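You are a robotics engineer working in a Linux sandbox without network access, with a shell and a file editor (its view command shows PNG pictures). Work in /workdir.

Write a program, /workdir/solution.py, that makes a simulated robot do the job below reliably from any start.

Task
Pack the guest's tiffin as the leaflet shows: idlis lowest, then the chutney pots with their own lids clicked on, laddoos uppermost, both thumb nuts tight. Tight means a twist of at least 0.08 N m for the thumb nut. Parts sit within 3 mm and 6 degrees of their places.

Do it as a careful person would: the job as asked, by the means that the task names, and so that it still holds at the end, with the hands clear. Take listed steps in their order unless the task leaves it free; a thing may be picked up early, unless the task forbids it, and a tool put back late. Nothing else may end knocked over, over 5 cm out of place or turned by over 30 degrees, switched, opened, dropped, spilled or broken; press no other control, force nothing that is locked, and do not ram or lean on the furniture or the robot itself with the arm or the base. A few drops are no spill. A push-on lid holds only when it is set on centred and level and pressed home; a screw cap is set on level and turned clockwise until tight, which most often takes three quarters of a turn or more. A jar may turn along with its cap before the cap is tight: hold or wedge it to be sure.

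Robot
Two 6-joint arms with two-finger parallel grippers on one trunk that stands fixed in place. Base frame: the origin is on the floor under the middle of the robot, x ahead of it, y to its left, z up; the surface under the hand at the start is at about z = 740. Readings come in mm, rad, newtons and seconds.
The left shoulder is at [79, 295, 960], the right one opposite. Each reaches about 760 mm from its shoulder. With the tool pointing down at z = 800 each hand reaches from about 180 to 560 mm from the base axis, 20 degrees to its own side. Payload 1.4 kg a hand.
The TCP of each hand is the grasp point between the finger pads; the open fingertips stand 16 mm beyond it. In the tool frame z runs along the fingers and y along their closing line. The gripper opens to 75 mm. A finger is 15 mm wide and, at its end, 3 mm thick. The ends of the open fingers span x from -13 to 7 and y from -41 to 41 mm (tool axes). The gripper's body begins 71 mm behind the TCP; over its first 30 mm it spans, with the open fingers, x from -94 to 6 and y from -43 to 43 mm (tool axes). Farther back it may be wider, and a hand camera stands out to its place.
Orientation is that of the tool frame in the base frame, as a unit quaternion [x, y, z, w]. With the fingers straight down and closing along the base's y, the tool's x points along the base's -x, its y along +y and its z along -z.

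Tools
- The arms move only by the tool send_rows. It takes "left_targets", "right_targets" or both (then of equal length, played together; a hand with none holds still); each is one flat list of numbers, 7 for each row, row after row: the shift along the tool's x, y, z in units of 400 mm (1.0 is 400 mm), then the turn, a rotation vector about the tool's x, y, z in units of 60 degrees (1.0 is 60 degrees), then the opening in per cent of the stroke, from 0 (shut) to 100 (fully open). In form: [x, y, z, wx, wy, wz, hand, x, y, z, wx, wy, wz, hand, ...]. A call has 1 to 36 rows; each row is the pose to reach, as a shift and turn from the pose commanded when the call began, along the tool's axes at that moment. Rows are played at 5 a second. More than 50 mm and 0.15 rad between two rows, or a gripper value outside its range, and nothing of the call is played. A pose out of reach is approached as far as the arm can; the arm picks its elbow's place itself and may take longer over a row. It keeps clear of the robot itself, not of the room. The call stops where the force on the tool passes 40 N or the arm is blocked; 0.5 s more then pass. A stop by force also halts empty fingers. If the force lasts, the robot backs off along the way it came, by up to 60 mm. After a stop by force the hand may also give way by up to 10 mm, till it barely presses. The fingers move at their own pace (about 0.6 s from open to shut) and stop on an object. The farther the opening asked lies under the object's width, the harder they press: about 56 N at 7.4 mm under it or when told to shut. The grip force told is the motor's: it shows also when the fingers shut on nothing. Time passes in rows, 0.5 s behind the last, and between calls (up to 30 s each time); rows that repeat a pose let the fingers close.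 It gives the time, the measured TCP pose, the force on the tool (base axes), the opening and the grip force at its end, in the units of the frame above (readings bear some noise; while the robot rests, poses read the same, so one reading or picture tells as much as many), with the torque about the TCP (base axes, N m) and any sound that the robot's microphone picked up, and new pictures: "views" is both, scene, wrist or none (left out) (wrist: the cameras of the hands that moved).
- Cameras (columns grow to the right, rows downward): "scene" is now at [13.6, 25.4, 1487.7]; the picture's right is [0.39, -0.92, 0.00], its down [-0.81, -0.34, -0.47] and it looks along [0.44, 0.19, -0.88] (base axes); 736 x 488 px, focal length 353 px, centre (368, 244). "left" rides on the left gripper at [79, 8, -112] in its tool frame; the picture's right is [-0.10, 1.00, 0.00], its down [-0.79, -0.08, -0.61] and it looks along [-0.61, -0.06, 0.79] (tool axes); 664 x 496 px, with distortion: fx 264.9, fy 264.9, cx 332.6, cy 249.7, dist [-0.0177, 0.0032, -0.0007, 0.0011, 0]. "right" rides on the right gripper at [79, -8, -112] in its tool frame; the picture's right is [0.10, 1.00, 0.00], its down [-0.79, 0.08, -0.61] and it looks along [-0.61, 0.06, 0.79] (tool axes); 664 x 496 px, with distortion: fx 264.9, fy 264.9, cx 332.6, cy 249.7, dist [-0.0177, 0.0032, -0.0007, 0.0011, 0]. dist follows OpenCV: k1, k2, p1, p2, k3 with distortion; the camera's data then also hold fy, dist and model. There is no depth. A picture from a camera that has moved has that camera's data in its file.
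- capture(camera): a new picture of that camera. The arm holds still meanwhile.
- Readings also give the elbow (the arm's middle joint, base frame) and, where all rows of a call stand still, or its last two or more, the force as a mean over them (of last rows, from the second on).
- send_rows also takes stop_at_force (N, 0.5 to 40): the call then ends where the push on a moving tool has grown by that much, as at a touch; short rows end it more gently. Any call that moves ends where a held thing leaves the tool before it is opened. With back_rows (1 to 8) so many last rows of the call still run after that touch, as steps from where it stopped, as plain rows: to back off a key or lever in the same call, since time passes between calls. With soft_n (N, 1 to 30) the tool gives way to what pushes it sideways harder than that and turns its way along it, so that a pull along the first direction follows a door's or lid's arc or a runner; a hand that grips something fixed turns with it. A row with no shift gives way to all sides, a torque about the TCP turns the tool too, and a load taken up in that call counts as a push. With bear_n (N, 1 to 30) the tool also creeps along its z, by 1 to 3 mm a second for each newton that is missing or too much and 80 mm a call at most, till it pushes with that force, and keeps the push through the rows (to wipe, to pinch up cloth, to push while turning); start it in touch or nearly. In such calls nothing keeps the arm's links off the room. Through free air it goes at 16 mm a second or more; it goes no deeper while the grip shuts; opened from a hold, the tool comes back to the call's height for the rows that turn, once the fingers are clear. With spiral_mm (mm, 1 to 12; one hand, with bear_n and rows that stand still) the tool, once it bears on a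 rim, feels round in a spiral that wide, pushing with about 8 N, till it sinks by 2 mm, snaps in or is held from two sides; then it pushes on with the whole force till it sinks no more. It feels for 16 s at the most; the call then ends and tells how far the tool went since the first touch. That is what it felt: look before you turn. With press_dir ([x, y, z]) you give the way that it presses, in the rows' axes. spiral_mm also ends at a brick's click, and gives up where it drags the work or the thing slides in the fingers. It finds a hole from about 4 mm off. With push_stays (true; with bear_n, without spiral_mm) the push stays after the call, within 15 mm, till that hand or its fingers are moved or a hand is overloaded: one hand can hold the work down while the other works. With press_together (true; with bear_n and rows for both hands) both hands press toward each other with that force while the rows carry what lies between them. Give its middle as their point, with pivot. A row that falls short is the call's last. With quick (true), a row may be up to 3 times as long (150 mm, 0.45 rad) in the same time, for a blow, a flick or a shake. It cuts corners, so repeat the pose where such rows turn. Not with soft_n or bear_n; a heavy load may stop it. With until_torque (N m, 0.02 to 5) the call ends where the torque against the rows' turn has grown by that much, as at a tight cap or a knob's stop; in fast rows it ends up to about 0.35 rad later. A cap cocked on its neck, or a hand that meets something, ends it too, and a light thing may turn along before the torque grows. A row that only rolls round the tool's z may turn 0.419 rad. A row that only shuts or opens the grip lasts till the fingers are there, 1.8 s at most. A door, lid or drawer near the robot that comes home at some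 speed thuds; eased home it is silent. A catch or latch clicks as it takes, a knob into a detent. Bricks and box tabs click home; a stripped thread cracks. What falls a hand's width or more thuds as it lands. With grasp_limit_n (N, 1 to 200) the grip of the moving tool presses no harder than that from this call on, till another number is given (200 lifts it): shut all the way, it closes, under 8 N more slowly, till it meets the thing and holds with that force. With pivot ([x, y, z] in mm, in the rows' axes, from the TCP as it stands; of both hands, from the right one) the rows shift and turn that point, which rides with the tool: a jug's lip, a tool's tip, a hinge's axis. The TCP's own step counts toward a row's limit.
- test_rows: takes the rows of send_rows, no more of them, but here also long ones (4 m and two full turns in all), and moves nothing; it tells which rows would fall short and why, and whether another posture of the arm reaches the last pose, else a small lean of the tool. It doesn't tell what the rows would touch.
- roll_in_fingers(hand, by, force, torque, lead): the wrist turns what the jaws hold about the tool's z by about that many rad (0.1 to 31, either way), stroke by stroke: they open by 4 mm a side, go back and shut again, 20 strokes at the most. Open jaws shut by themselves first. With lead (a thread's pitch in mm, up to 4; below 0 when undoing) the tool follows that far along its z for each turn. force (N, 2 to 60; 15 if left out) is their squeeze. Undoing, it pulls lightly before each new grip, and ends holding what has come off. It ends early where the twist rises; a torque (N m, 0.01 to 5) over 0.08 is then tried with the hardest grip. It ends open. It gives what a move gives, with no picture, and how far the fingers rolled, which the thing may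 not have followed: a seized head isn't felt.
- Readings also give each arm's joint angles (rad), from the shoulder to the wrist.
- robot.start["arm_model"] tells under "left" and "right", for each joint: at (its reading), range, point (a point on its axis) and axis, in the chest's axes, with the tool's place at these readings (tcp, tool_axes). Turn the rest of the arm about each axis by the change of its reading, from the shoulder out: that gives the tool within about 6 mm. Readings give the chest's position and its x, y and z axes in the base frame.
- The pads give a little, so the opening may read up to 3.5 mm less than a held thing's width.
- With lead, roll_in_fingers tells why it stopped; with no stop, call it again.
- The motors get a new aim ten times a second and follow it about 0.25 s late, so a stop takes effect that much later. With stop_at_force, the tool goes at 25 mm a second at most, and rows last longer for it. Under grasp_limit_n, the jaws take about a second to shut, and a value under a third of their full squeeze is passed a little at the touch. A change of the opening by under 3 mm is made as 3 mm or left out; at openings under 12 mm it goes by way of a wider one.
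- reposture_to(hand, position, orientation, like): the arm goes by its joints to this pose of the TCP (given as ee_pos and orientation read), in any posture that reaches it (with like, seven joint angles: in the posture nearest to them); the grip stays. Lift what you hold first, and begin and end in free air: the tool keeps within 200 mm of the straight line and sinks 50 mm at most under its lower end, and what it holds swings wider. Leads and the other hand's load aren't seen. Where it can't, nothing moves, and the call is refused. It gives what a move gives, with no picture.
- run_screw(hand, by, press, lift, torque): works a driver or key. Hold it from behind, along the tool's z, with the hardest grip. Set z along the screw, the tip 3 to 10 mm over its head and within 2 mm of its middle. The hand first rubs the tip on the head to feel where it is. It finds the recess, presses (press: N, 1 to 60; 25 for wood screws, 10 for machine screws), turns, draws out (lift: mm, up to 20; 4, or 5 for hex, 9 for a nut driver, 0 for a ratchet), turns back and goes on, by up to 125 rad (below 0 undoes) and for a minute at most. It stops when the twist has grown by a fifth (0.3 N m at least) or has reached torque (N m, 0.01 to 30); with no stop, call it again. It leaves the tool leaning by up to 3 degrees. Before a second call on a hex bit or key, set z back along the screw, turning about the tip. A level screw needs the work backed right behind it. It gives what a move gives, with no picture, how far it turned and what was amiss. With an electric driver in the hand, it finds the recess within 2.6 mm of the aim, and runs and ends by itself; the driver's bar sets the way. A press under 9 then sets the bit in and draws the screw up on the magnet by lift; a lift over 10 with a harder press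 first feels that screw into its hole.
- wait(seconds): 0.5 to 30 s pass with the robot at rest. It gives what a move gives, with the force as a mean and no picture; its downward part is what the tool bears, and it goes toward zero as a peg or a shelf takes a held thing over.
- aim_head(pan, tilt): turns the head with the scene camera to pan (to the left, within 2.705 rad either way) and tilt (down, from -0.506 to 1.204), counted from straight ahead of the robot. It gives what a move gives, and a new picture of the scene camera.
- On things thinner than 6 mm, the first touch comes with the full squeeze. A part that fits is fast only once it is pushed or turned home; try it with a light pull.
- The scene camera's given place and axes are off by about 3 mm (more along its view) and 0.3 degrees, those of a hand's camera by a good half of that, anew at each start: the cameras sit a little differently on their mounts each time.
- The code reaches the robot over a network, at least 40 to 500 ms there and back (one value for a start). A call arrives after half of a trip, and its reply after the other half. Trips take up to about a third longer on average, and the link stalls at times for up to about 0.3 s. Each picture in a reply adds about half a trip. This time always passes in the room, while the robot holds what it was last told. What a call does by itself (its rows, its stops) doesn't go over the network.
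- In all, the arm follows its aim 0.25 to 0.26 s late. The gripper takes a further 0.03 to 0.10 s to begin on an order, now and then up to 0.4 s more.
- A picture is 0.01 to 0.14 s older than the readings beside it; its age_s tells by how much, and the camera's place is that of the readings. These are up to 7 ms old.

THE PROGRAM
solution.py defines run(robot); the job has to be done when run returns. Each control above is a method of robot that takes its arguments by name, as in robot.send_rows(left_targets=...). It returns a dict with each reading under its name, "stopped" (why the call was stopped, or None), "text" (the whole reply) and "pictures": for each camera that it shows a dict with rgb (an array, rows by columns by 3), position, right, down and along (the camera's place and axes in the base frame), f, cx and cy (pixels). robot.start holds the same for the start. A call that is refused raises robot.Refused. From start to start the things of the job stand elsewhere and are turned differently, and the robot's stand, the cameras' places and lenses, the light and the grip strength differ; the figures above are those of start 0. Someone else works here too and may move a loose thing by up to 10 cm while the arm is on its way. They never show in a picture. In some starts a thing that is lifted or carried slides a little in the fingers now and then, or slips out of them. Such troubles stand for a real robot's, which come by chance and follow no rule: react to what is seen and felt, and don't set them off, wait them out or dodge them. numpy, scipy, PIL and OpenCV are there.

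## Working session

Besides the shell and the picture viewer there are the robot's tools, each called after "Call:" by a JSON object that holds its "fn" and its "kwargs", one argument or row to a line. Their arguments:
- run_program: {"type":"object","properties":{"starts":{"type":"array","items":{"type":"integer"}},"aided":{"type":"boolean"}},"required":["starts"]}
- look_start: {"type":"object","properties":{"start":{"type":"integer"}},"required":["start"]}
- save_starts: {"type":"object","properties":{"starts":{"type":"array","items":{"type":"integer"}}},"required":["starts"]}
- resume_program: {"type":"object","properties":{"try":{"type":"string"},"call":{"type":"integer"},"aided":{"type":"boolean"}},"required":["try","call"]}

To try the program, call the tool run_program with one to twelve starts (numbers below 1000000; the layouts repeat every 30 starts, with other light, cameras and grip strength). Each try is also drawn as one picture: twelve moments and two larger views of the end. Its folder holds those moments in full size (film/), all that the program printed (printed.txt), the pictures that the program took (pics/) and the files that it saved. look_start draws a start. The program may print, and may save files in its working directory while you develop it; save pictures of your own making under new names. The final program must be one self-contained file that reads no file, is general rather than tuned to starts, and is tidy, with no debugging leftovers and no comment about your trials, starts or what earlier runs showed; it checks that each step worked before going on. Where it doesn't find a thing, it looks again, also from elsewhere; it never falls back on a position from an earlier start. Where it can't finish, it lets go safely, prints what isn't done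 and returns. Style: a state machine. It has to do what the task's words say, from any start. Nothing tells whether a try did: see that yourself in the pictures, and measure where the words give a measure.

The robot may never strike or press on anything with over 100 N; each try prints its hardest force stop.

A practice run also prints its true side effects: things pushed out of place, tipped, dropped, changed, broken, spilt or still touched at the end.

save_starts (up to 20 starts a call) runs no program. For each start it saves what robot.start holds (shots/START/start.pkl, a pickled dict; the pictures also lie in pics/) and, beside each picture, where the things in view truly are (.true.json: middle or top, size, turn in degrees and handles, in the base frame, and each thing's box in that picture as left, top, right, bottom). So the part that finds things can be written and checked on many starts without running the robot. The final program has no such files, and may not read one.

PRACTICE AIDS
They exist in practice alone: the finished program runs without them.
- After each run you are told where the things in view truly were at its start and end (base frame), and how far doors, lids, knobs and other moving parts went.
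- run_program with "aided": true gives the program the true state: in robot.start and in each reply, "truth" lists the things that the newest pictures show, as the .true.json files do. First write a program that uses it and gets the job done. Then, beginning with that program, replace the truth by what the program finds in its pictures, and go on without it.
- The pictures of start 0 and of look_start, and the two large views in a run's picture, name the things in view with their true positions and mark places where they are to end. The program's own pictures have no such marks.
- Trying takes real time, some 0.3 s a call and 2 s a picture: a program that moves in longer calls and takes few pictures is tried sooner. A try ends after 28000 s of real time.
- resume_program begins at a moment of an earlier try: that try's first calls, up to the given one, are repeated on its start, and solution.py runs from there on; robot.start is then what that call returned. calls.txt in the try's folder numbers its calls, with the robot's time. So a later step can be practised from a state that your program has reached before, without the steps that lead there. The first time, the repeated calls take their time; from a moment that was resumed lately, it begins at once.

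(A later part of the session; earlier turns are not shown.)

```bash
cd /workdir; ls; wc -l src/*; diff -rq src /tmp/src_030; cat src/01_geometry.py src/03_shapes.py src/04_vision.py
```

```text
__pycache__
dev
pics
runs
shots
solution.py
src
start0
   184 src/01_geometry.py
   207 src/03_shapes.py
   328 src/04_vision.py
   183 src/05_belief.py
   444 src/06_world.py
   404 src/07_planning.py
   173 src/08_arm.py
   298 src/09_skills.py
   337 src/10_job.py
  2558 total
"""Packs a three-tier tiffin carrier in the order of its leaflet.

The program is a state machine (see Job).  Every picture refines one estimate of
where the parts are and of how far the soft arms lie from their readings; every
move is planned against that estimate, and every step is checked before the next.
Lengths are in mm and angles in rad, in the robot's base frame.
"""
import functools
import itertools
from dataclasses import dataclass, replace

import cv2
import numpy as np
from scipy.spatial.transform import Rotation

# ------------------------------------------------------------------ geometry

DEG = np.pi / 180
UP = np.array([0.0, 0.0, 1.0])
TOOL_DOWN = np.diag([-1.0, 1.0, -1.0])
SIDES = ("left", "right")
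TABLE_Z = 740.0


def skew(v):
    return np.array([[0, -v[2], v[1]], [v[2], 0, -v[0]], [-v[1], v[0], 0.0]])


def rot(v):
    return cv2.Rodrigues(np.asarray(v, float))[0]


def rotvec(R):
    return Rotation.from_matrix(R).as_rotvec()


def rot_z(angle):
    c, s = np.cos(angle), np.sin(angle)
    return np.array([[c, -s, 0], [s, c, 0], [0, 0, 1.0]])


def pose(R, p):
    T = np.eye(4)
    T[:3, :3], T[:3, 3] = R, p
    return T


def inverse(T):
    return pose(T[:3, :3].T, -T[:3, :3].T @ T[:3, 3])


def carry(T, points):
    return np.asarray(points, float) @ T[:3, :3].T + T[:3, 3]


def shifted(T, shift):
    return pose(T[:3, :3], T[:3, 3] + shift)


def nudged(T, twist):
    """T turned about its own origin by twist[:3] and shifted by twist[3:], in the outer axes."""
    return pose(rot(twist[:3]) @ T[:3, :3], T[:3, 3] + twist[3:])


def twist_between(A, B):
    return np.r_[rotvec(B[:3, :3] @ A[:3, :3].T), B[:3, 3] - A[:3, 3]]


def blend(A, B, share):
    return nudged(A, share * twist_between(A, B))


def wrap(angle, period=2 * np.pi):
    return (angle + period / 2) % period - period / 2


def heading(angle):
    return np.array([np.cos(angle), np.sin(angle), 0.0])


def yaw_of(T):
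    return np.arctan2(T[1, 0], T[0, 0])


def tilt_of(T):
    return np.arccos(np.clip(T[2, 2], -1, 1))


def norm(v):
    return np.linalg.norm(v, axis=-1)


def unit(v):
    return v / (norm(v) + 1e-9)


def tool_axes(yaw, pitch=0.0):
    """Fingers down with the camera behind them, then pitched ahead about the closing line."""
    return rot_z(yaw) @ rot([0, -pitch, 0]) @ TOOL_DOWN


def lever(arm):
    """Carries a twist over to a point at the end of a rigid arm."""
    A = np.eye(6)
    A[3:, :3] = -skew(arm)
    return A


def in_axes(T):
    """Turns a twist given in the axes of T into the outer axes."""
    return np.kron(np.eye(2), T[:3, :3])


class Chain:
    """Kinematics of one arm: a swivel, three parallel hinges and a wrist of two crossing axes."""

    MOVING = [0, 1, 3, 4, 5, 6]

    def __init__(self, start, side):
        model = start["arm_model"][side]
        chest = pose(np.array(start["chest axes"], float).T, start["chest position"])
        self.at = np.array(model["at"])[self.MOVING]
        self.limits = np.array(model["range"])[self.MOVING]
        self.points = carry(chest, np.array(model["point"])[self.MOVING])
        axes = np.array(model["axis"])[self.MOVING] @ chest[:3, :3].T
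        self.axes = axes / norm(axes)[:, None]
        R = Rotation.from_matrix(np.array(model["tool_axes"]).T).as_matrix()
        self.tool = chest @ pose(R, model["tcp"])
        self.base = self.points[0]
        self.wrist = self.points[5] + self.axes[5] * (self.axes[5] @ (self.points[4] - self.points[5]))

    def frames(self, q):
        """The tool's pose, and a point on each joint's axis with its direction."""
        R, p = np.eye(3), np.zeros(3)
        points, axes = np.empty((6, 3)), np.empty((6, 3))
        for j, turn in enumerate(q - self.at):
            points[j], axes[j] = R @ self.points[j] + p, R @ self.axes[j]
            R = R @ rot(self.axes[j] * turn)
            p = points[j] - R @ self.points[j]
        return pose(R, p) @ self.tool, points, axes

    def forward(self, q):
        return self.frames(q)[0]

    def angles(self, poses):
        """Swivel, shoulder, elbow, pitch, sweep and roll for tool poses, counted from arbitrary zeros."""
        moved = poses @ inverse(self.tool)
        R = moved[..., :3, :3]
        wrist = R @ self.wrist + moved[..., :3, 3] - self.base
        spindle, mark = R @ self.axes[5], R @ self.axes[4]
        swivel = np.arctan2(wrist[..., 1], wrist[..., 0])
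        out = np.stack([np.cos(swivel), np.sin(swivel), 0 * swivel], axis=-1)
        across = np.cross(UP, out)
        sweep = np.cross(across, spindle)
        sweep /= norm(sweep)[..., None] + 1e-9

        def flat(v, along):
            return np.sum(v * along, axis=-1) + 1j * v[..., 2]

        rest = np.cross(self.axes[1], UP)
        shoulder, elbow, hinge, end, pointer = flat(np.array(
            [*(self.points[1:4] - self.base), self.wrist - self.base, self.axes[4]]), rest)
        pitch = flat(sweep, out) / pointer
        span = flat(wrist, out) - pitch * (end - hinge) - shoulder
        upper, lower = abs(elbow - shoulder), abs(hinge - elbow)
        with np.errstate(invalid="ignore"):
            bend = np.arccos((abs(span) ** 2 - upper ** 2 - lower ** 2) / (2 * upper * lower))
        lift = np.angle(span) + np.arctan2(lower * np.sin(bend), upper + lower * np.cos(bend))
        roll = np.arctan2(np.sum(np.cross(sweep, mark) * spindle, axis=-1), np.sum(sweep * mark, axis=-1))
        return np.stack([swivel * self.axes[0, 2], -lift, bend, lift - bend - np.angle(pitch),
                         np.arccos(np.clip(np.sum(across * spindle, axis=-1), -1, 1)), roll], axis=-1)

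    def solve(self, poses):
        """Joint angles for any array of tool poses; not a number where the arm is too short."""
        middle = self.limits.mean(axis=1)
        return middle + wrap(self.angles(poses) - self.angles(self.tool) + self.at - middle)

    def leeway(self, q):
        """How far joint angles stay from the ends of their ranges and from a stretched elbow."""
        room = np.minimum(q - self.limits[:, 0], self.limits[:, 1] - q).min(axis=-1)
        bend = q[..., 2] - self.at[2] + self.angles(self.tool)[2]
        return np.nan_to_num(np.minimum(room, (bend - 0.25) / 2), nan=-1.0)


# ------------------------------------------------------------------ the parts
# A part's origin is the middle of its foot; its x axis runs through its holes.

ROD_X, ROD_RADIUS, ROD_TOP = 64.1, 3.0, 165.5
PLATE_RADIUS, PLATE_TOP = 54.7, 4.7
TIN_RADIUS, TIN_TOP, EAR_TOP = 52.3, 45.9, 37.5
EAR_RADIUS, HOLE_RADIUS = 9.4, 4.1
LID_TOP, KNOB_RADIUS, KNOB_TOP = 9.1, 11.0, 25.0
STRIP_TOP, GRIP_Z, GRIP_RADIUS = 4.0, 36.0, 7.0
# Heights at which a part comes to rest, above the foot of the one that bears it.
TIN_SEAT, TIN_PITCH, TIN_FLOOR, CAP_SEAT = 5.4, 40.0, 3.6, 21.5
NUT_SEAT = TIN_SEAT + 3 * TIN_PITCH + KNOB_TOP + STRIP_TOP
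NUT_SINKS, LEAD = 4.2, 1.0      # onto its rod before the thread takes, and with each turn
NUT_TURNS = (ROD_TOP - NUT_SINKS - NUT_SEAT) / LEAD
TRAY_Z = TABLE_Z + 4.0
IDLI_RING, POT_RING, LADDOO_RING = 26.0, 23.0, 26.5     # of their places, from the middle of a tin


def arc(x, z, radius, start=0.0, stop=2 * np.pi, spacing=2.0, inward=False):
    """Points, outward normals and tangents (three columns each) of a level arc about (x, 0, z)."""
    count = max(3, int(abs(stop - start) * radius / spacing))
    angles = start + (stop - start) * (np.arange(count) + 0.5) / count
    out = np.c_[np.cos(angles), np.sin(angles), np.zeros(count)]
    return np.c_[out * radius + [x, 0, z], -out if inward else out, np.cross(UP, out)]


def edges(corners, spacing, facing=UP):
    """The same for straight edges that have the part on their left when seen from `facing`."""
    rows = []
    for a, b in itertools.pairwise(np.array(corners, float)):
        count, along = max(2, int(norm(b - a) / spacing)), (b - a) / norm(b - a)
        points = a + np.outer((np.arange(count) + 0.5) / count, b - a)
        rows.append(np.c_[points, np.tile(np.r_[np.cross(along, facing), along], (count, 1))])
    return np.vstack(rows)


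def both_ends(*pieces):
    half = np.vstack(pieces)
    return np.vstack([half, half * np.tile([-1, -1, 1], 3)])


def eared_disc(z, ear_z):
    return both_ends(arc(0, z, TIN_RADIUS, 13 * DEG, 167 * DEG, 4.0),
                     arc(ROD_X, ear_z, EAR_RADIUS, -110 * DEG, 110 * DEG),
                     arc(ROD_X, ear_z, HOLE_RADIUS, inward=True))


def turned(profile):
    """Points all over a solid of revolution, from (radius, height) pairs."""
    return np.vstack([arc(0, z, radius, spacing=radius / 8)[:, :3] for radius, z in profile])


def drum(radius, low, high, x=0.0, bore=-1e3, rounding=0.0):
    """An upright solid, hollow from `bore` in, of which the parts' bulk is made up."""
    return x, bore, radius, low, high, rounding


def drum_pair(radius, low, high, x=ROD_X):
    return [drum(radius, low, high, x), drum(radius, low, high, -x)]


def skin_of(drums, margin=0.0):
    """Points all over the walls of such solids."""
    return np.vstack([arc(x, z, radius + margin, spacing=min(8.0, radius))[:, :3] for x, _, radius, low, high, _ in drums
                      for z in np.linspace(low, high, 2 + int((high - low) / 12))])


@dataclass(eq=False)
class Kind:
    name: str
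    colour: str
    count: int = 1
    face: float = 0.0             # height at which its outline is looked for
    drums: list = None
    outline: np.ndarray = None    # flat parts: the top face's edge
    skin: np.ndarray = None       # round parts: points of the surface
    floor: float = TABLE_Z        # where its foot lies at first

    @property
    def radius(self):
        return max(abs(x) + radius for x, _, radius, *_ in self.drums)

    @property
    def food(self):
        return self.floor == TRAY_Z

    @property
    def height(self):
        return max(high for *_, high, _ in self.drums)

    def bulk(self):
        return skin_of(self.drums)

    def in_shade(self):
        """How it looks inside a tin, where an upright wall is too dark to show."""
        *_, radius, _, top, rounding = self.drums[0]
        return self if rounding or self.skin is None else replace(self, outline=arc(0, top, radius, spacing=2.5))


FRAME = Kind("frame", "steel", 1, PLATE_TOP,
             [drum(PLATE_RADIUS, 0, PLATE_TOP), *drum_pair(13, 0, PLATE_TOP), *drum_pair(ROD_RADIUS, 0, ROD_TOP)],
             outline=both_ends(arc(0, PLATE_TOP, PLATE_RADIUS, 15 * DEG, 165 * DEG, 4.0),
                               edges([(x, y, PLATE_TOP) for x, y in ((57, -11.3), (74.6, -11.3), (74.6, 11.3), (57, 11.3))], 2.5)))
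TIN = Kind("tin", "steel", 3, TIN_TOP,
           [drum(TIN_RADIUS, 0, TIN_TOP, bore=TIN_RADIUS - 3), *drum_pair(EAR_RADIUS, EAR_TOP - 3, EAR_TOP)],
           outline=eared_disc(TIN_TOP, EAR_TOP))
LID = Kind("lid", "steel", 1, LID_TOP,
           [drum(TIN_RADIUS, 0, LID_TOP), drum(KNOB_RADIUS, 0, KNOB_TOP), *drum_pair(EAR_RADIUS, 0, LID_TOP)],
           outline=eared_disc(LID_TOP, LID_TOP))
HANDLE = Kind("handle", "steel", 1, STRIP_TOP,
              [*(drum(GRIP_RADIUS, 0, GRIP_Z + GRIP_RADIUS, x) for x in range(-16, 17, 8)),
               *drum_pair(4, 0, GRIP_Z + 3, 26), *drum_pair(4, 0, GRIP_Z, 32),
               *(drum(12, 0, STRIP_TOP, x) for x in range(-65, 66, 13))],
              outline=both_ends(edges([(x, y, STRIP_TOP) for x, y in ((-75, -11), (75, -11), (75, 11))], 3.0),
                                arc(ROD_X, STRIP_TOP, 3.8, inward=True)))
IDLI = Kind("idli", "white", 3, 10.0, [drum(20, 0, 20, rounding=9)], floor=TRAY_Z,
            skin=turned([(5 + 15 * np.cos(a), 10 + 10 * np.sin(a)) for a in np.arange(-60, 76, 15) * DEG]))
LADDOO = Kind("laddoo", "orange", 4, 17.0, [drum(16.5, 0, 31, rounding=12)], floor=TRAY_Z,
              skin=turned([(15.8 * np.cos(a), 15.2 + 16 * np.sin(a)) for a in np.arange(-4, 76, 13) * DEG]))
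NUT = Kind("thumb nut", "brass", 2, 7.0, [drum(12, 0, 12)],
           skin=turned([(11.3, 0.3), (11.7, 1.4), (11.7, 10.6), (11.2, 11.7)]))
POTS = [Kind(name, colour, 1, 15.0, [drum(18, 0, 28)], skin=turned([(17.2, 1.4), (18.0, 28)]))
        for name, colour in (("green pot", "olive"), ("red pot", "salmon"))]
CAPS = [Kind(colour + " pot lid", colour, 1, 6.0, [drum(20, 0, 10)], skin=turned([(20.0, 0), (20.0, 10)]))
        for colour in ("green", "red")]
KINDS = [FRAME, TIN, LID, HANDLE, IDLI, LADDOO, NUT, *POTS, *CAPS]
CLOSED = {pot: Kind("closed " + pot.name, cap.colour, 1, CAP_SEAT + cap.face,
                    [drum(cap.radius, CAP_SEAT, CAP_SEAT + cap.height), *pot.drums], skin=cap.skin + CAP_SEAT * UP)
          for pot, cap in zip(POTS, CAPS)}
# From as near as in the hand, a tin's rim shows best by its inner edge.
HELD_TIN = replace(TIN, outline=both_ends(arc(0, 46.3, 49.2, 0, np.pi, 4.0, inward=True),
                                          arc(64.4, EAR_TOP, 9.6, -110 * DEG, 110 * DEG),
                                          arc(64.4, EAR_TOP, 4.25, inward=True)))

# ------------------------------------------------------------------ the hand (tool axes)

STROKE, FINGER_X, FINGER_END = 75.0, 6.3, 15.6
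SHUT_TIP = np.array([1.0, 0.0, FINGER_END])
GRIPPER_MIDDLE = np.array([-35.0, 0.0, -100.0])
# Sections through a finger: z, x of its back edge, thickness.
FINGER = np.array([[FINGER_END, -4.7, 2.6], [0, -19, 5.5], [-11, -29, 7.6], [-20, -37.5, 11],
                   [-36, -54, 17], [-47, -90, 22], [-62, -92, 22]])
# Boxes of the left gripper's body, its motor, the wrist, the camera and its stalk: low and high corner.
HAND_BOXES = np.array([[[-94, -44.5, -101], [6, 44.5, -62]], [[-74, -30, -160], [-14, 30, -101]],
                       [[-84, -40, -280], [2, 40, -160]], [[68, -7, -139], [103, 23, -101]],
                       [[-14, 0, -132], [68, 15, -115]]], float)
PALM = np.array([[-92, -44.5, -62], [6, 44.5, -49]], float)
FOREARM_RADIUS, WRIST_MOTOR_RADIUS = 42.0, 29.5
# The outline that the wrist camera sees of a fully open finger.
FINGER_OUTLINE = edges([(-37.5, 38.7, -20.7), (-28.6, 38.1, -10.6), (-19.1, 37.5, 0.1), (-12.1, 37.3, 7.3),
                        (-4.7, 37.3, 15.5), (5.6, 37.3, 15.5), (6.3, 39.8, 15.6), (6.1, 41.3, 8.3),
                        (6.1, 42.8, -0.1), (6.2, 44.8, -11.2), (6.4, 48.3, -20.5)], 2.5, np.array([-0.6, 0.25, 0.76]))
FINGERS = Kind("fingers", "dark", outline=np.vstack([FINGER_OUTLINE, FINGER_OUTLINE * np.tile([1, -1, 1], 3)]))


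def finger_section(z, width):
    """Corners of the cut at z through the finger on the +y side."""
    back, thickness = (np.interp(-z, -FINGER[:, 0], column) for column in FINGER.T[1:])
    return np.array([[back, width / 2, z], [FINGER_X, width / 2, z],
< truncated lines 366-453 >
... self.light = self.colours.mean(axis=2)

    def project(self, points):
        """Pixels of points given in the camera's axes."""
        depth = np.maximum(points[..., 2], 0.3 * norm(points))
        x, y = points[..., 0] / depth, points[..., 1] / depth
        k1, k2, p1, p2, k3 = self.lens
        r2 = x * x + y * y
        gain = 1 + r2 * (k1 + r2 * (k2 + r2 * k3))
        bent = np.stack([x * gain + 2 * p1 * x * y + p2 * (r2 + 2 * x * x),
                         y * gain + 2 * p2 * x * y + p1 * (r2 + 2 * y * y)], axis=-1)
        return bent * self.focal + self.middle

    def shows(self, uv):
        inside = np.all((uv > 3) & (uv < self.size - 4), axis=-1)
        return inside & (sample(self.hidden, uv) == 0)

    def hide(self, points, margin=4):
        """Marks the convex body around these points (camera axes) as hiding what is behind it."""
        hull = cv2.convexHull(np.round(self.project(points)).astype(np.int32))
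        cv2.fillConvexPoly(self.hidden, hull, 255)
        cv2.polylines(self.hidden, [hull], True, 255, 2 * margin + 1)

    def hide_hand(self, tool, width):
        """Marks what the hand hides, given the tool's pose in the camera's axes."""
        for upper, lower in itertools.pairwise(FINGER[:, 0]):
            for side in (1, -1):
                slab = np.vstack([finger_section(upper, width), finger_section(lower, width)])
                self.hide(carry(tool, slab * [1, side, 1]), 2)
        self.hide(carry(tool, list(itertools.product(*HAND_BOXES[0].T))))

    def table_colour(self):
        """The commonest colour where the table must be, scaled so that the table's light is 100."""
        x, y = np.meshgrid(np.arange(300, 700, 8.0), np.arange(-450, 550, 8.0))
        uv = self.project(carry(inverse(self.given), np.c_[x.ravel(), y.ravel(), np.full(x.size, TABLE_Z)]))
        seen = sample(cv2.GaussianBlur(self.rgb, (0, 0), 1.5), uv[self.shows(uv)])
        seen = seen[(seen.mean(axis=1) > 45) & (seen.max(axis=1) < 250)]
        hues = seen / seen.mean(axis=1, keepdims=True)
        hue, light = np.array([1.02, 1.03, 0.95]), 100.0
        for reach in (0.12, 0.08, 0.05, 0.04, 0.04):
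            near = norm(hues - hue) < reach
            if near.sum() > 20:
                hue, light = np.median(hues[near], axis=0), np.median(seen[near].mean(axis=1))
        return hue * light / 100


def contrast(colour, inside, outside):
    """How well a part of this colour shows where its edge runs between these two."""
    *weights, plain = EDGES[colour]
    return np.maximum((inside - outside) @ np.array(weights, np.float32), plain * norm(inside - outside))


def likeness(colours, colour):
    """How far colours (relative to the table's) belong to a class, from 0 to 1."""
    r, g, b = np.moveaxis(colours, -1, 0)
    light = (r + g + b) / 3 + 3
    if colour == "dark":
        return step_up(light, 62, 48) * step_up(b - r, -6, 0)
    hue, (own, tolerance) = ((b - r) + 1j * (g - (r + b) / 2)) / light, HUES[colour]
    if abs(own) < 0.4:
        return step_up(np.abs(hue - own), 2 * tolerance, tolerance) * step_up(light, *((40, 60) if own else (8, 20)))
    off = (hue - own) * abs(own) / own      # sheen pales a strong colour more than it shifts it
    return step_up(np.hypot(0.4 * off.real, off.imag), 2 * tolerance, tolerance) * step_up(light, 8, 20)


def silhouette(picture, skin, placed):
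    """Points of a convex body's edge as seen (part axes), their pixels and the outward normals there."""
    uv = picture.project(carry(placed, skin))
    corners = cv2.convexHull(uv.astype(np.float32), returnPoints=False)[:, 0]
    corners = np.r_[corners, corners[0]]
    length = np.r_[0, np.cumsum(norm(np.diff(uv[corners], axis=0)))]
    stations = np.linspace(0, length[-1], 48, endpoint=False)
    points = np.stack([np.interp(stations, length, column) for column in skin[corners].T], axis=1)
    uv = picture.project(carry(placed, points))
    across = (np.roll(uv, -1, axis=0) - np.roll(uv, 1, axis=0))[:, ::-1] * [1, -1]
    across *= (np.sign(np.sum(across * (uv - uv.mean(axis=0)), axis=1)) / (norm(across) + 1e-9))[:, None]
    return points, uv, across


def contour(picture, kind, placed):
    """The same for any part: a flat one is known by the outline of its top face."""
    if kind.outline is None:
        return silhouette(picture, kind.skin, placed)
    points, normals, along = np.hsplit(kind.outline, 3)
    uv, ahead, out = (picture.project(carry(placed, p)) for p in (points, points + 0.2 * along, points + 0.2 * normals))
    across = (ahead - uv)[:, ::-1] * [1, -1]
    across *= (np.sign(np.sum(across * (out - uv), axis=1)) / (norm(across) + 1e-9))[:, None]
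    return points, uv, across


def find_edges(picture, colour, uv, normals, reach):
    """For each contour point, the offset along its normal at which the colour ends, and if it is clear."""
    offsets = np.arange(-reach - 1, reach + 1.1, 0.5)
    line = uv[:, None] + offsets[:, None] * normals[:, None]
    aside = normals[:, None, ::-1] * [1, -1]
    profile = sum(sample(picture.colours, line + k * aside) for k in (-1, 0, 1)) / 3
    drop = contrast(colour, profile[:, :-2], profile[:, 2:])
    offsets = offsets[1:-1]
    peaks = (drop[:, 1:-1] >= drop[:, :-2]) & (drop[:, 1:-1] >= drop[:, 2:])
    best = 1 + np.argmax(peaks * drop[:, 1:-1] * np.exp(-0.5 * (offsets[1:-1] / reach) ** 2), axis=1)
    rows = np.arange(len(uv))
    before, top, after = drop[rows, best - 1], drop[rows, best], drop[rows, best + 1]
    found = offsets[best] + 0.25 * np.clip((after - before) / (2 * top - before - after + 1e-6), -1, 1)
    return found, peaks[rows, best - 1] & (top > 0.6 + 0.02 * sample(picture.light, uv))


@dataclass
class Sighting:
    """A part's pose in a camera's axes.  For a twist t away from it the misfit is root @ t - pull."""
    kind: Kind
    placed: np.ndarray
    root: np.ndarray
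    pull: np.ndarray
    seen: float         # share of the contour that was in view
    support: float      # share of that which the picture bears out
    fill: float         # how well the colour inside suits
    ends: float         # the support of its ears alone, which tell how it is turned; 0.5 if none show


def in_view(picture, kind, placed, visible):
    """The part of a contour that a picture shows, and what share that is."""
    points, uv, normals = contour(picture, kind, placed)
    shown = picture.shows(uv) & picture.shows(uv + 3 * normals)
    if visible is not None:
        shown &= visible(carry(placed, points))
    return points[shown], uv[shown], normals[shown], shown.mean()


def seek(picture, contours, origin, slack, tries=300):
    """The twist about `origin`, of covariance `slack`, that lays contours best on the edges of their colours.

    Each contour is a colour, points in the camera's axes and their normals in the picture.
    """
    chance = np.random.default_rng(0)
    firmness, middle, scatter = np.linalg.inv(slack), np.zeros(6), slack
    for count in (3 * tries, tries, tries, tries, tries):
        twists = np.vstack([middle, chance.multivariate_normal(middle, scatter, count, method="eigh")])
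        turns = Rotation.from_rotvec(twists[:, :3]).as_matrix().transpose(0, 2, 1)
        drops = []
        for colour, points, normals in contours:
            uv = picture.project((points - origin) @ turns + origin + twists[:, None, 3:])
            span = np.clip(0.3 * norm(uv.std(axis=0)).mean(), 1.5, 5.0) * normals
            drop = contrast(colour, sample(picture.colours, uv - span), sample(picture.colours, uv + span))
            drops.append(np.clip(drop / (sample(picture.light, uv) + 20), -0.12, 0.12) * picture.shows(uv))
        score = np.hstack(drops).mean(axis=1) / 0.12 - 0.006 * np.sum(twists @ firmness * twists, axis=1)
        best = twists[np.argsort(-score)[:12]]
        middle, scatter = best[0], (best - best[0]).T @ (best - best[0]) / 12 + 0.1 * scatter
    return middle


def fit(picture, kind, guess, slack, visible=None):
    """Fits a part's contour to a picture, starting from its pose `guess` in the camera's axes.

    slack is the covariance of that guess as a twist; visible tells which points nothing hides.
    """
    if guess[2, 3] < 40:
        return None
    points, uv, normals, seen = in_view(picture, kind, guess, visible)
    if len(points) < 12:
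        return None
    some = slice(None, None, 1 + len(points) // 50)
    start = seek(picture, [(kind.colour, carry(guess, points[some]), normals[some])], guess[:3, 3], slack, 150)
    placed, firmness = nudged(guess, start), np.linalg.inv(slack)
    for window, tolerance in ((4, 3.0), (3, 2.0), (2, 1.4), (2, 1.2)):
        points, uv, normals, seen = in_view(picture, kind, placed, visible)
        if len(points) < 12:
            return None
        offsets, clear = find_edges(picture, kind.colour, uv, normals, window)
        at = carry(placed, points)
        slopes = np.stack([np.sum((picture.project(at + 0.1 * e) - uv) * normals, axis=1) / 0.1
                           for e in np.eye(3)], axis=1)
        turns = np.cross(at - placed[:3, 3], slopes)
        if kind.skin is not None:
            turns -= np.outer(turns @ placed[:3, 2], placed[:3, 2])
        J = np.c_[turns, slopes, np.ones(len(at))]
        prior = np.pad(firmness, (0, 1))
        prior[6, 6] = 1 / 0.3 ** 2
        back = np.r_[twist_between(placed, guess), 0]
        step = np.zeros(7)
        for limit in (2 * tolerance, 1.4 * tolerance, tolerance):
            weights = clear * np.clip(1 - ((offsets - J @ step) / limit) ** 2, 0, 1) ** 2 / 0.5 ** 2
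            step = np.linalg.solve(J.T @ (J * weights[:, None]) + prior, J.T @ (weights * offsets) + prior @ back)
        placed = nudged(placed, step[:6])
    misfit = offsets - J[:, :6] @ step[:6] - np.clip(step[6], -0.5, 0.5)
    good = clear & (np.abs(misfit) < 0.9)
    if good.sum() < 10:
        return None
    # Errors that all points share (blur, a slightly wrong model) bound what a contour can tell.
    shared = np.c_[0.3 * J[:, 6], 0.15 * normals, 0.5 * DEG * J[:, :3], 0.15 * J[:, 3:6]]
    root_weights = np.sqrt(weights)[:, None]
    A, B = np.c_[J[:, :6], offsets - J[:, :6] @ step[:6]] * root_weights, shared * root_weights
    normal = A.T @ A - A.T @ B @ np.linalg.solve(B.T @ B + np.eye(B.shape[1]), B.T @ A)
    values, vectors = np.linalg.eigh(normal[:6, :6])
    keep = values > 1e-3
    root = (vectors[:, keep] * np.sqrt(values[keep])).T
    pull = vectors[:, keep].T @ normal[:6, 6] / np.sqrt(values[keep])
    fill = likeness(sample(picture.colours, uv - 2 * normals), kind.colour).mean()
    ends = good[np.abs(points[:, 0]) > PLATE_RADIUS + 1]
    return Sighting(kind, placed, root, pull, seen, good.mean(), fill, ends.mean() if len(ends) > 11 else 0.5)


# The table's plan, in square cells.
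CELL = 2.5
PLAN = np.dstack(np.meshgrid(np.arange(140, 860, CELL), np.arange(-600, 820, CELL), indexing="ij"))


def cells(xy):
    """Column and row in the plan."""
    return (xy - PLAN[0, 0])[..., ::-1] / CELL


def plan_view(picture, lens, z):
    """The picture's colours laid out on a level plane, and where that is in view."""
    uv = picture.project(carry(inverse(lens), np.dstack([PLAN, np.full(PLAN.shape[:2], z)])))
    return sample(picture.colours, uv), picture.shows(uv)


def square(size):
    return np.ones((2 * int(size / CELL / 2) + 1,) * 2, np.uint8)


def footprint(kind, placed, xy, margin=0.0):
    """Which of these places a part covers, seen from above."""
    return np.any([norm(xy - carry(placed, [x, 0, 0])[:2]) < radius + margin for x, _, radius, *_ in kind.drums], axis=0)


@functools.cache
def stencil(kind, yaw):
    """Weighs the inside of a part's edge against its surroundings."""
    span = CELL * np.arange(-int(kind.radius / CELL) - 7, int(kind.radius / CELL) + 8)
    xy, placed = np.dstack(np.meshgrid(span, span, indexing="ij")), pose(rot_z(yaw), np.zeros(3))
    inner, outer = (footprint(kind, placed, xy, high) & ~footprint(kind, placed, xy, low)
                    for low, high in ((-12, -1.5), (4, 11)))
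    return (inner / inner.sum() - outer / outer.sum()).astype(np.float32)


def candidates(picture, lens, kind, floor):
    """Poses on a level at which a picture looks like a kind of part, best first."""
    colours, shown = plan_view(picture, lens, floor + kind.face)
    like = np.where(shown, likeness(colours, kind.colour), 0.25).astype(np.float32)
    yaws = np.arange(0, 180, 10) * DEG if kind.skin is None else [0.0]
    scores = np.array([cv2.filter2D(like, -1, stencil(kind, yaw)) for yaw in yaws])
    best = scores.max(axis=0) * shown * (norm(PLAN - lens[:2, 3]) < 1.8 * (lens[2, 3] - floor)) * (PLAN[..., 0] > 160)
    for _ in range(kind.count + 5):
        at = np.unravel_index(np.argmax(best), best.shape)
        if best[at] < 0.35:
            return
        yield pose(rot_z(yaws[np.argmax(scores[:, at[0], at[1]])]), [*PLAN[at], floor])
        cv2.circle(best, (int(at[1]), int(at[0])), int((15 + kind.radius) / CELL), 0, -1)


def ring_around(picture, kind, placed):
    _, uv, normals = silhouette(picture, kind.skin if kind.outline is None else kind.outline[:, :3], placed)
    return uv + (2 + 5 * picture.focal[0] / placed[2, 3]) * normals


def floor_under(picture, sighting):
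    """The height of what a sighted part lies on."""
    around = sample(picture.colours, ring_around(picture, sighting.kind, sighting.placed))
    return TRAY_Z if likeness(around, "tray").mean() > (0.2 if sighting.kind.food else 0.7) else TABLE_Z


def lies_free(picture, kind, placed):
    """How far a part at this pose has table or tray all round it, from 0 to 1."""
    ring = ring_around(picture, kind, placed)
    around = sample(picture.colours, ring)
    ground = np.max([likeness(around, "table"), likeness(around, "tray"), 0.7 * likeness(around, "dark")], axis=0)
    return np.where(picture.shows(ring), ground * (1 - likeness(around, kind.colour)), 0.6).mean()


def hinted(picture, kind, placed):
    """Whether a round part's colour is where it should be, even if its edges are too faint to tell."""
    uv = contour(picture, kind, placed)[1]
    uv = 0.7 * uv + 0.3 * uv.mean(axis=0)
    return np.sum(picture.shows(uv) * (likeness(sample(picture.colours, uv), kind.colour) - 0.5)) > 0


def merit(picture, sighting):
    """How sure it is, from 0 to 1, that a sighting shows a loose part of its kind."""
    kind, placed = sighting.kind, sighting.placed
    sure = sighting.support * step_up(sighting.fill, 0.1, 0.6) * step_up(lies_free(picture, kind, placed), 0.35, 0.7)
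    if kind in (FRAME, LID):
        points = np.vstack([arc(0, kind.face + 2, radius, spacing=radius / 2)[:, :3] for radius in (4, 40)])
        middle, rest = np.split(sample(picture.light, picture.project(carry(placed, points))), 2)
        knob = step_up(np.median(middle) / (np.median(rest) + 1), 0.9, 0.7)
        sure *= min(1.0, 1.15 * knob) if kind is LID else 1 - knob
    return sure * step_up(sighting.seen, 0.45, 0.8)
```

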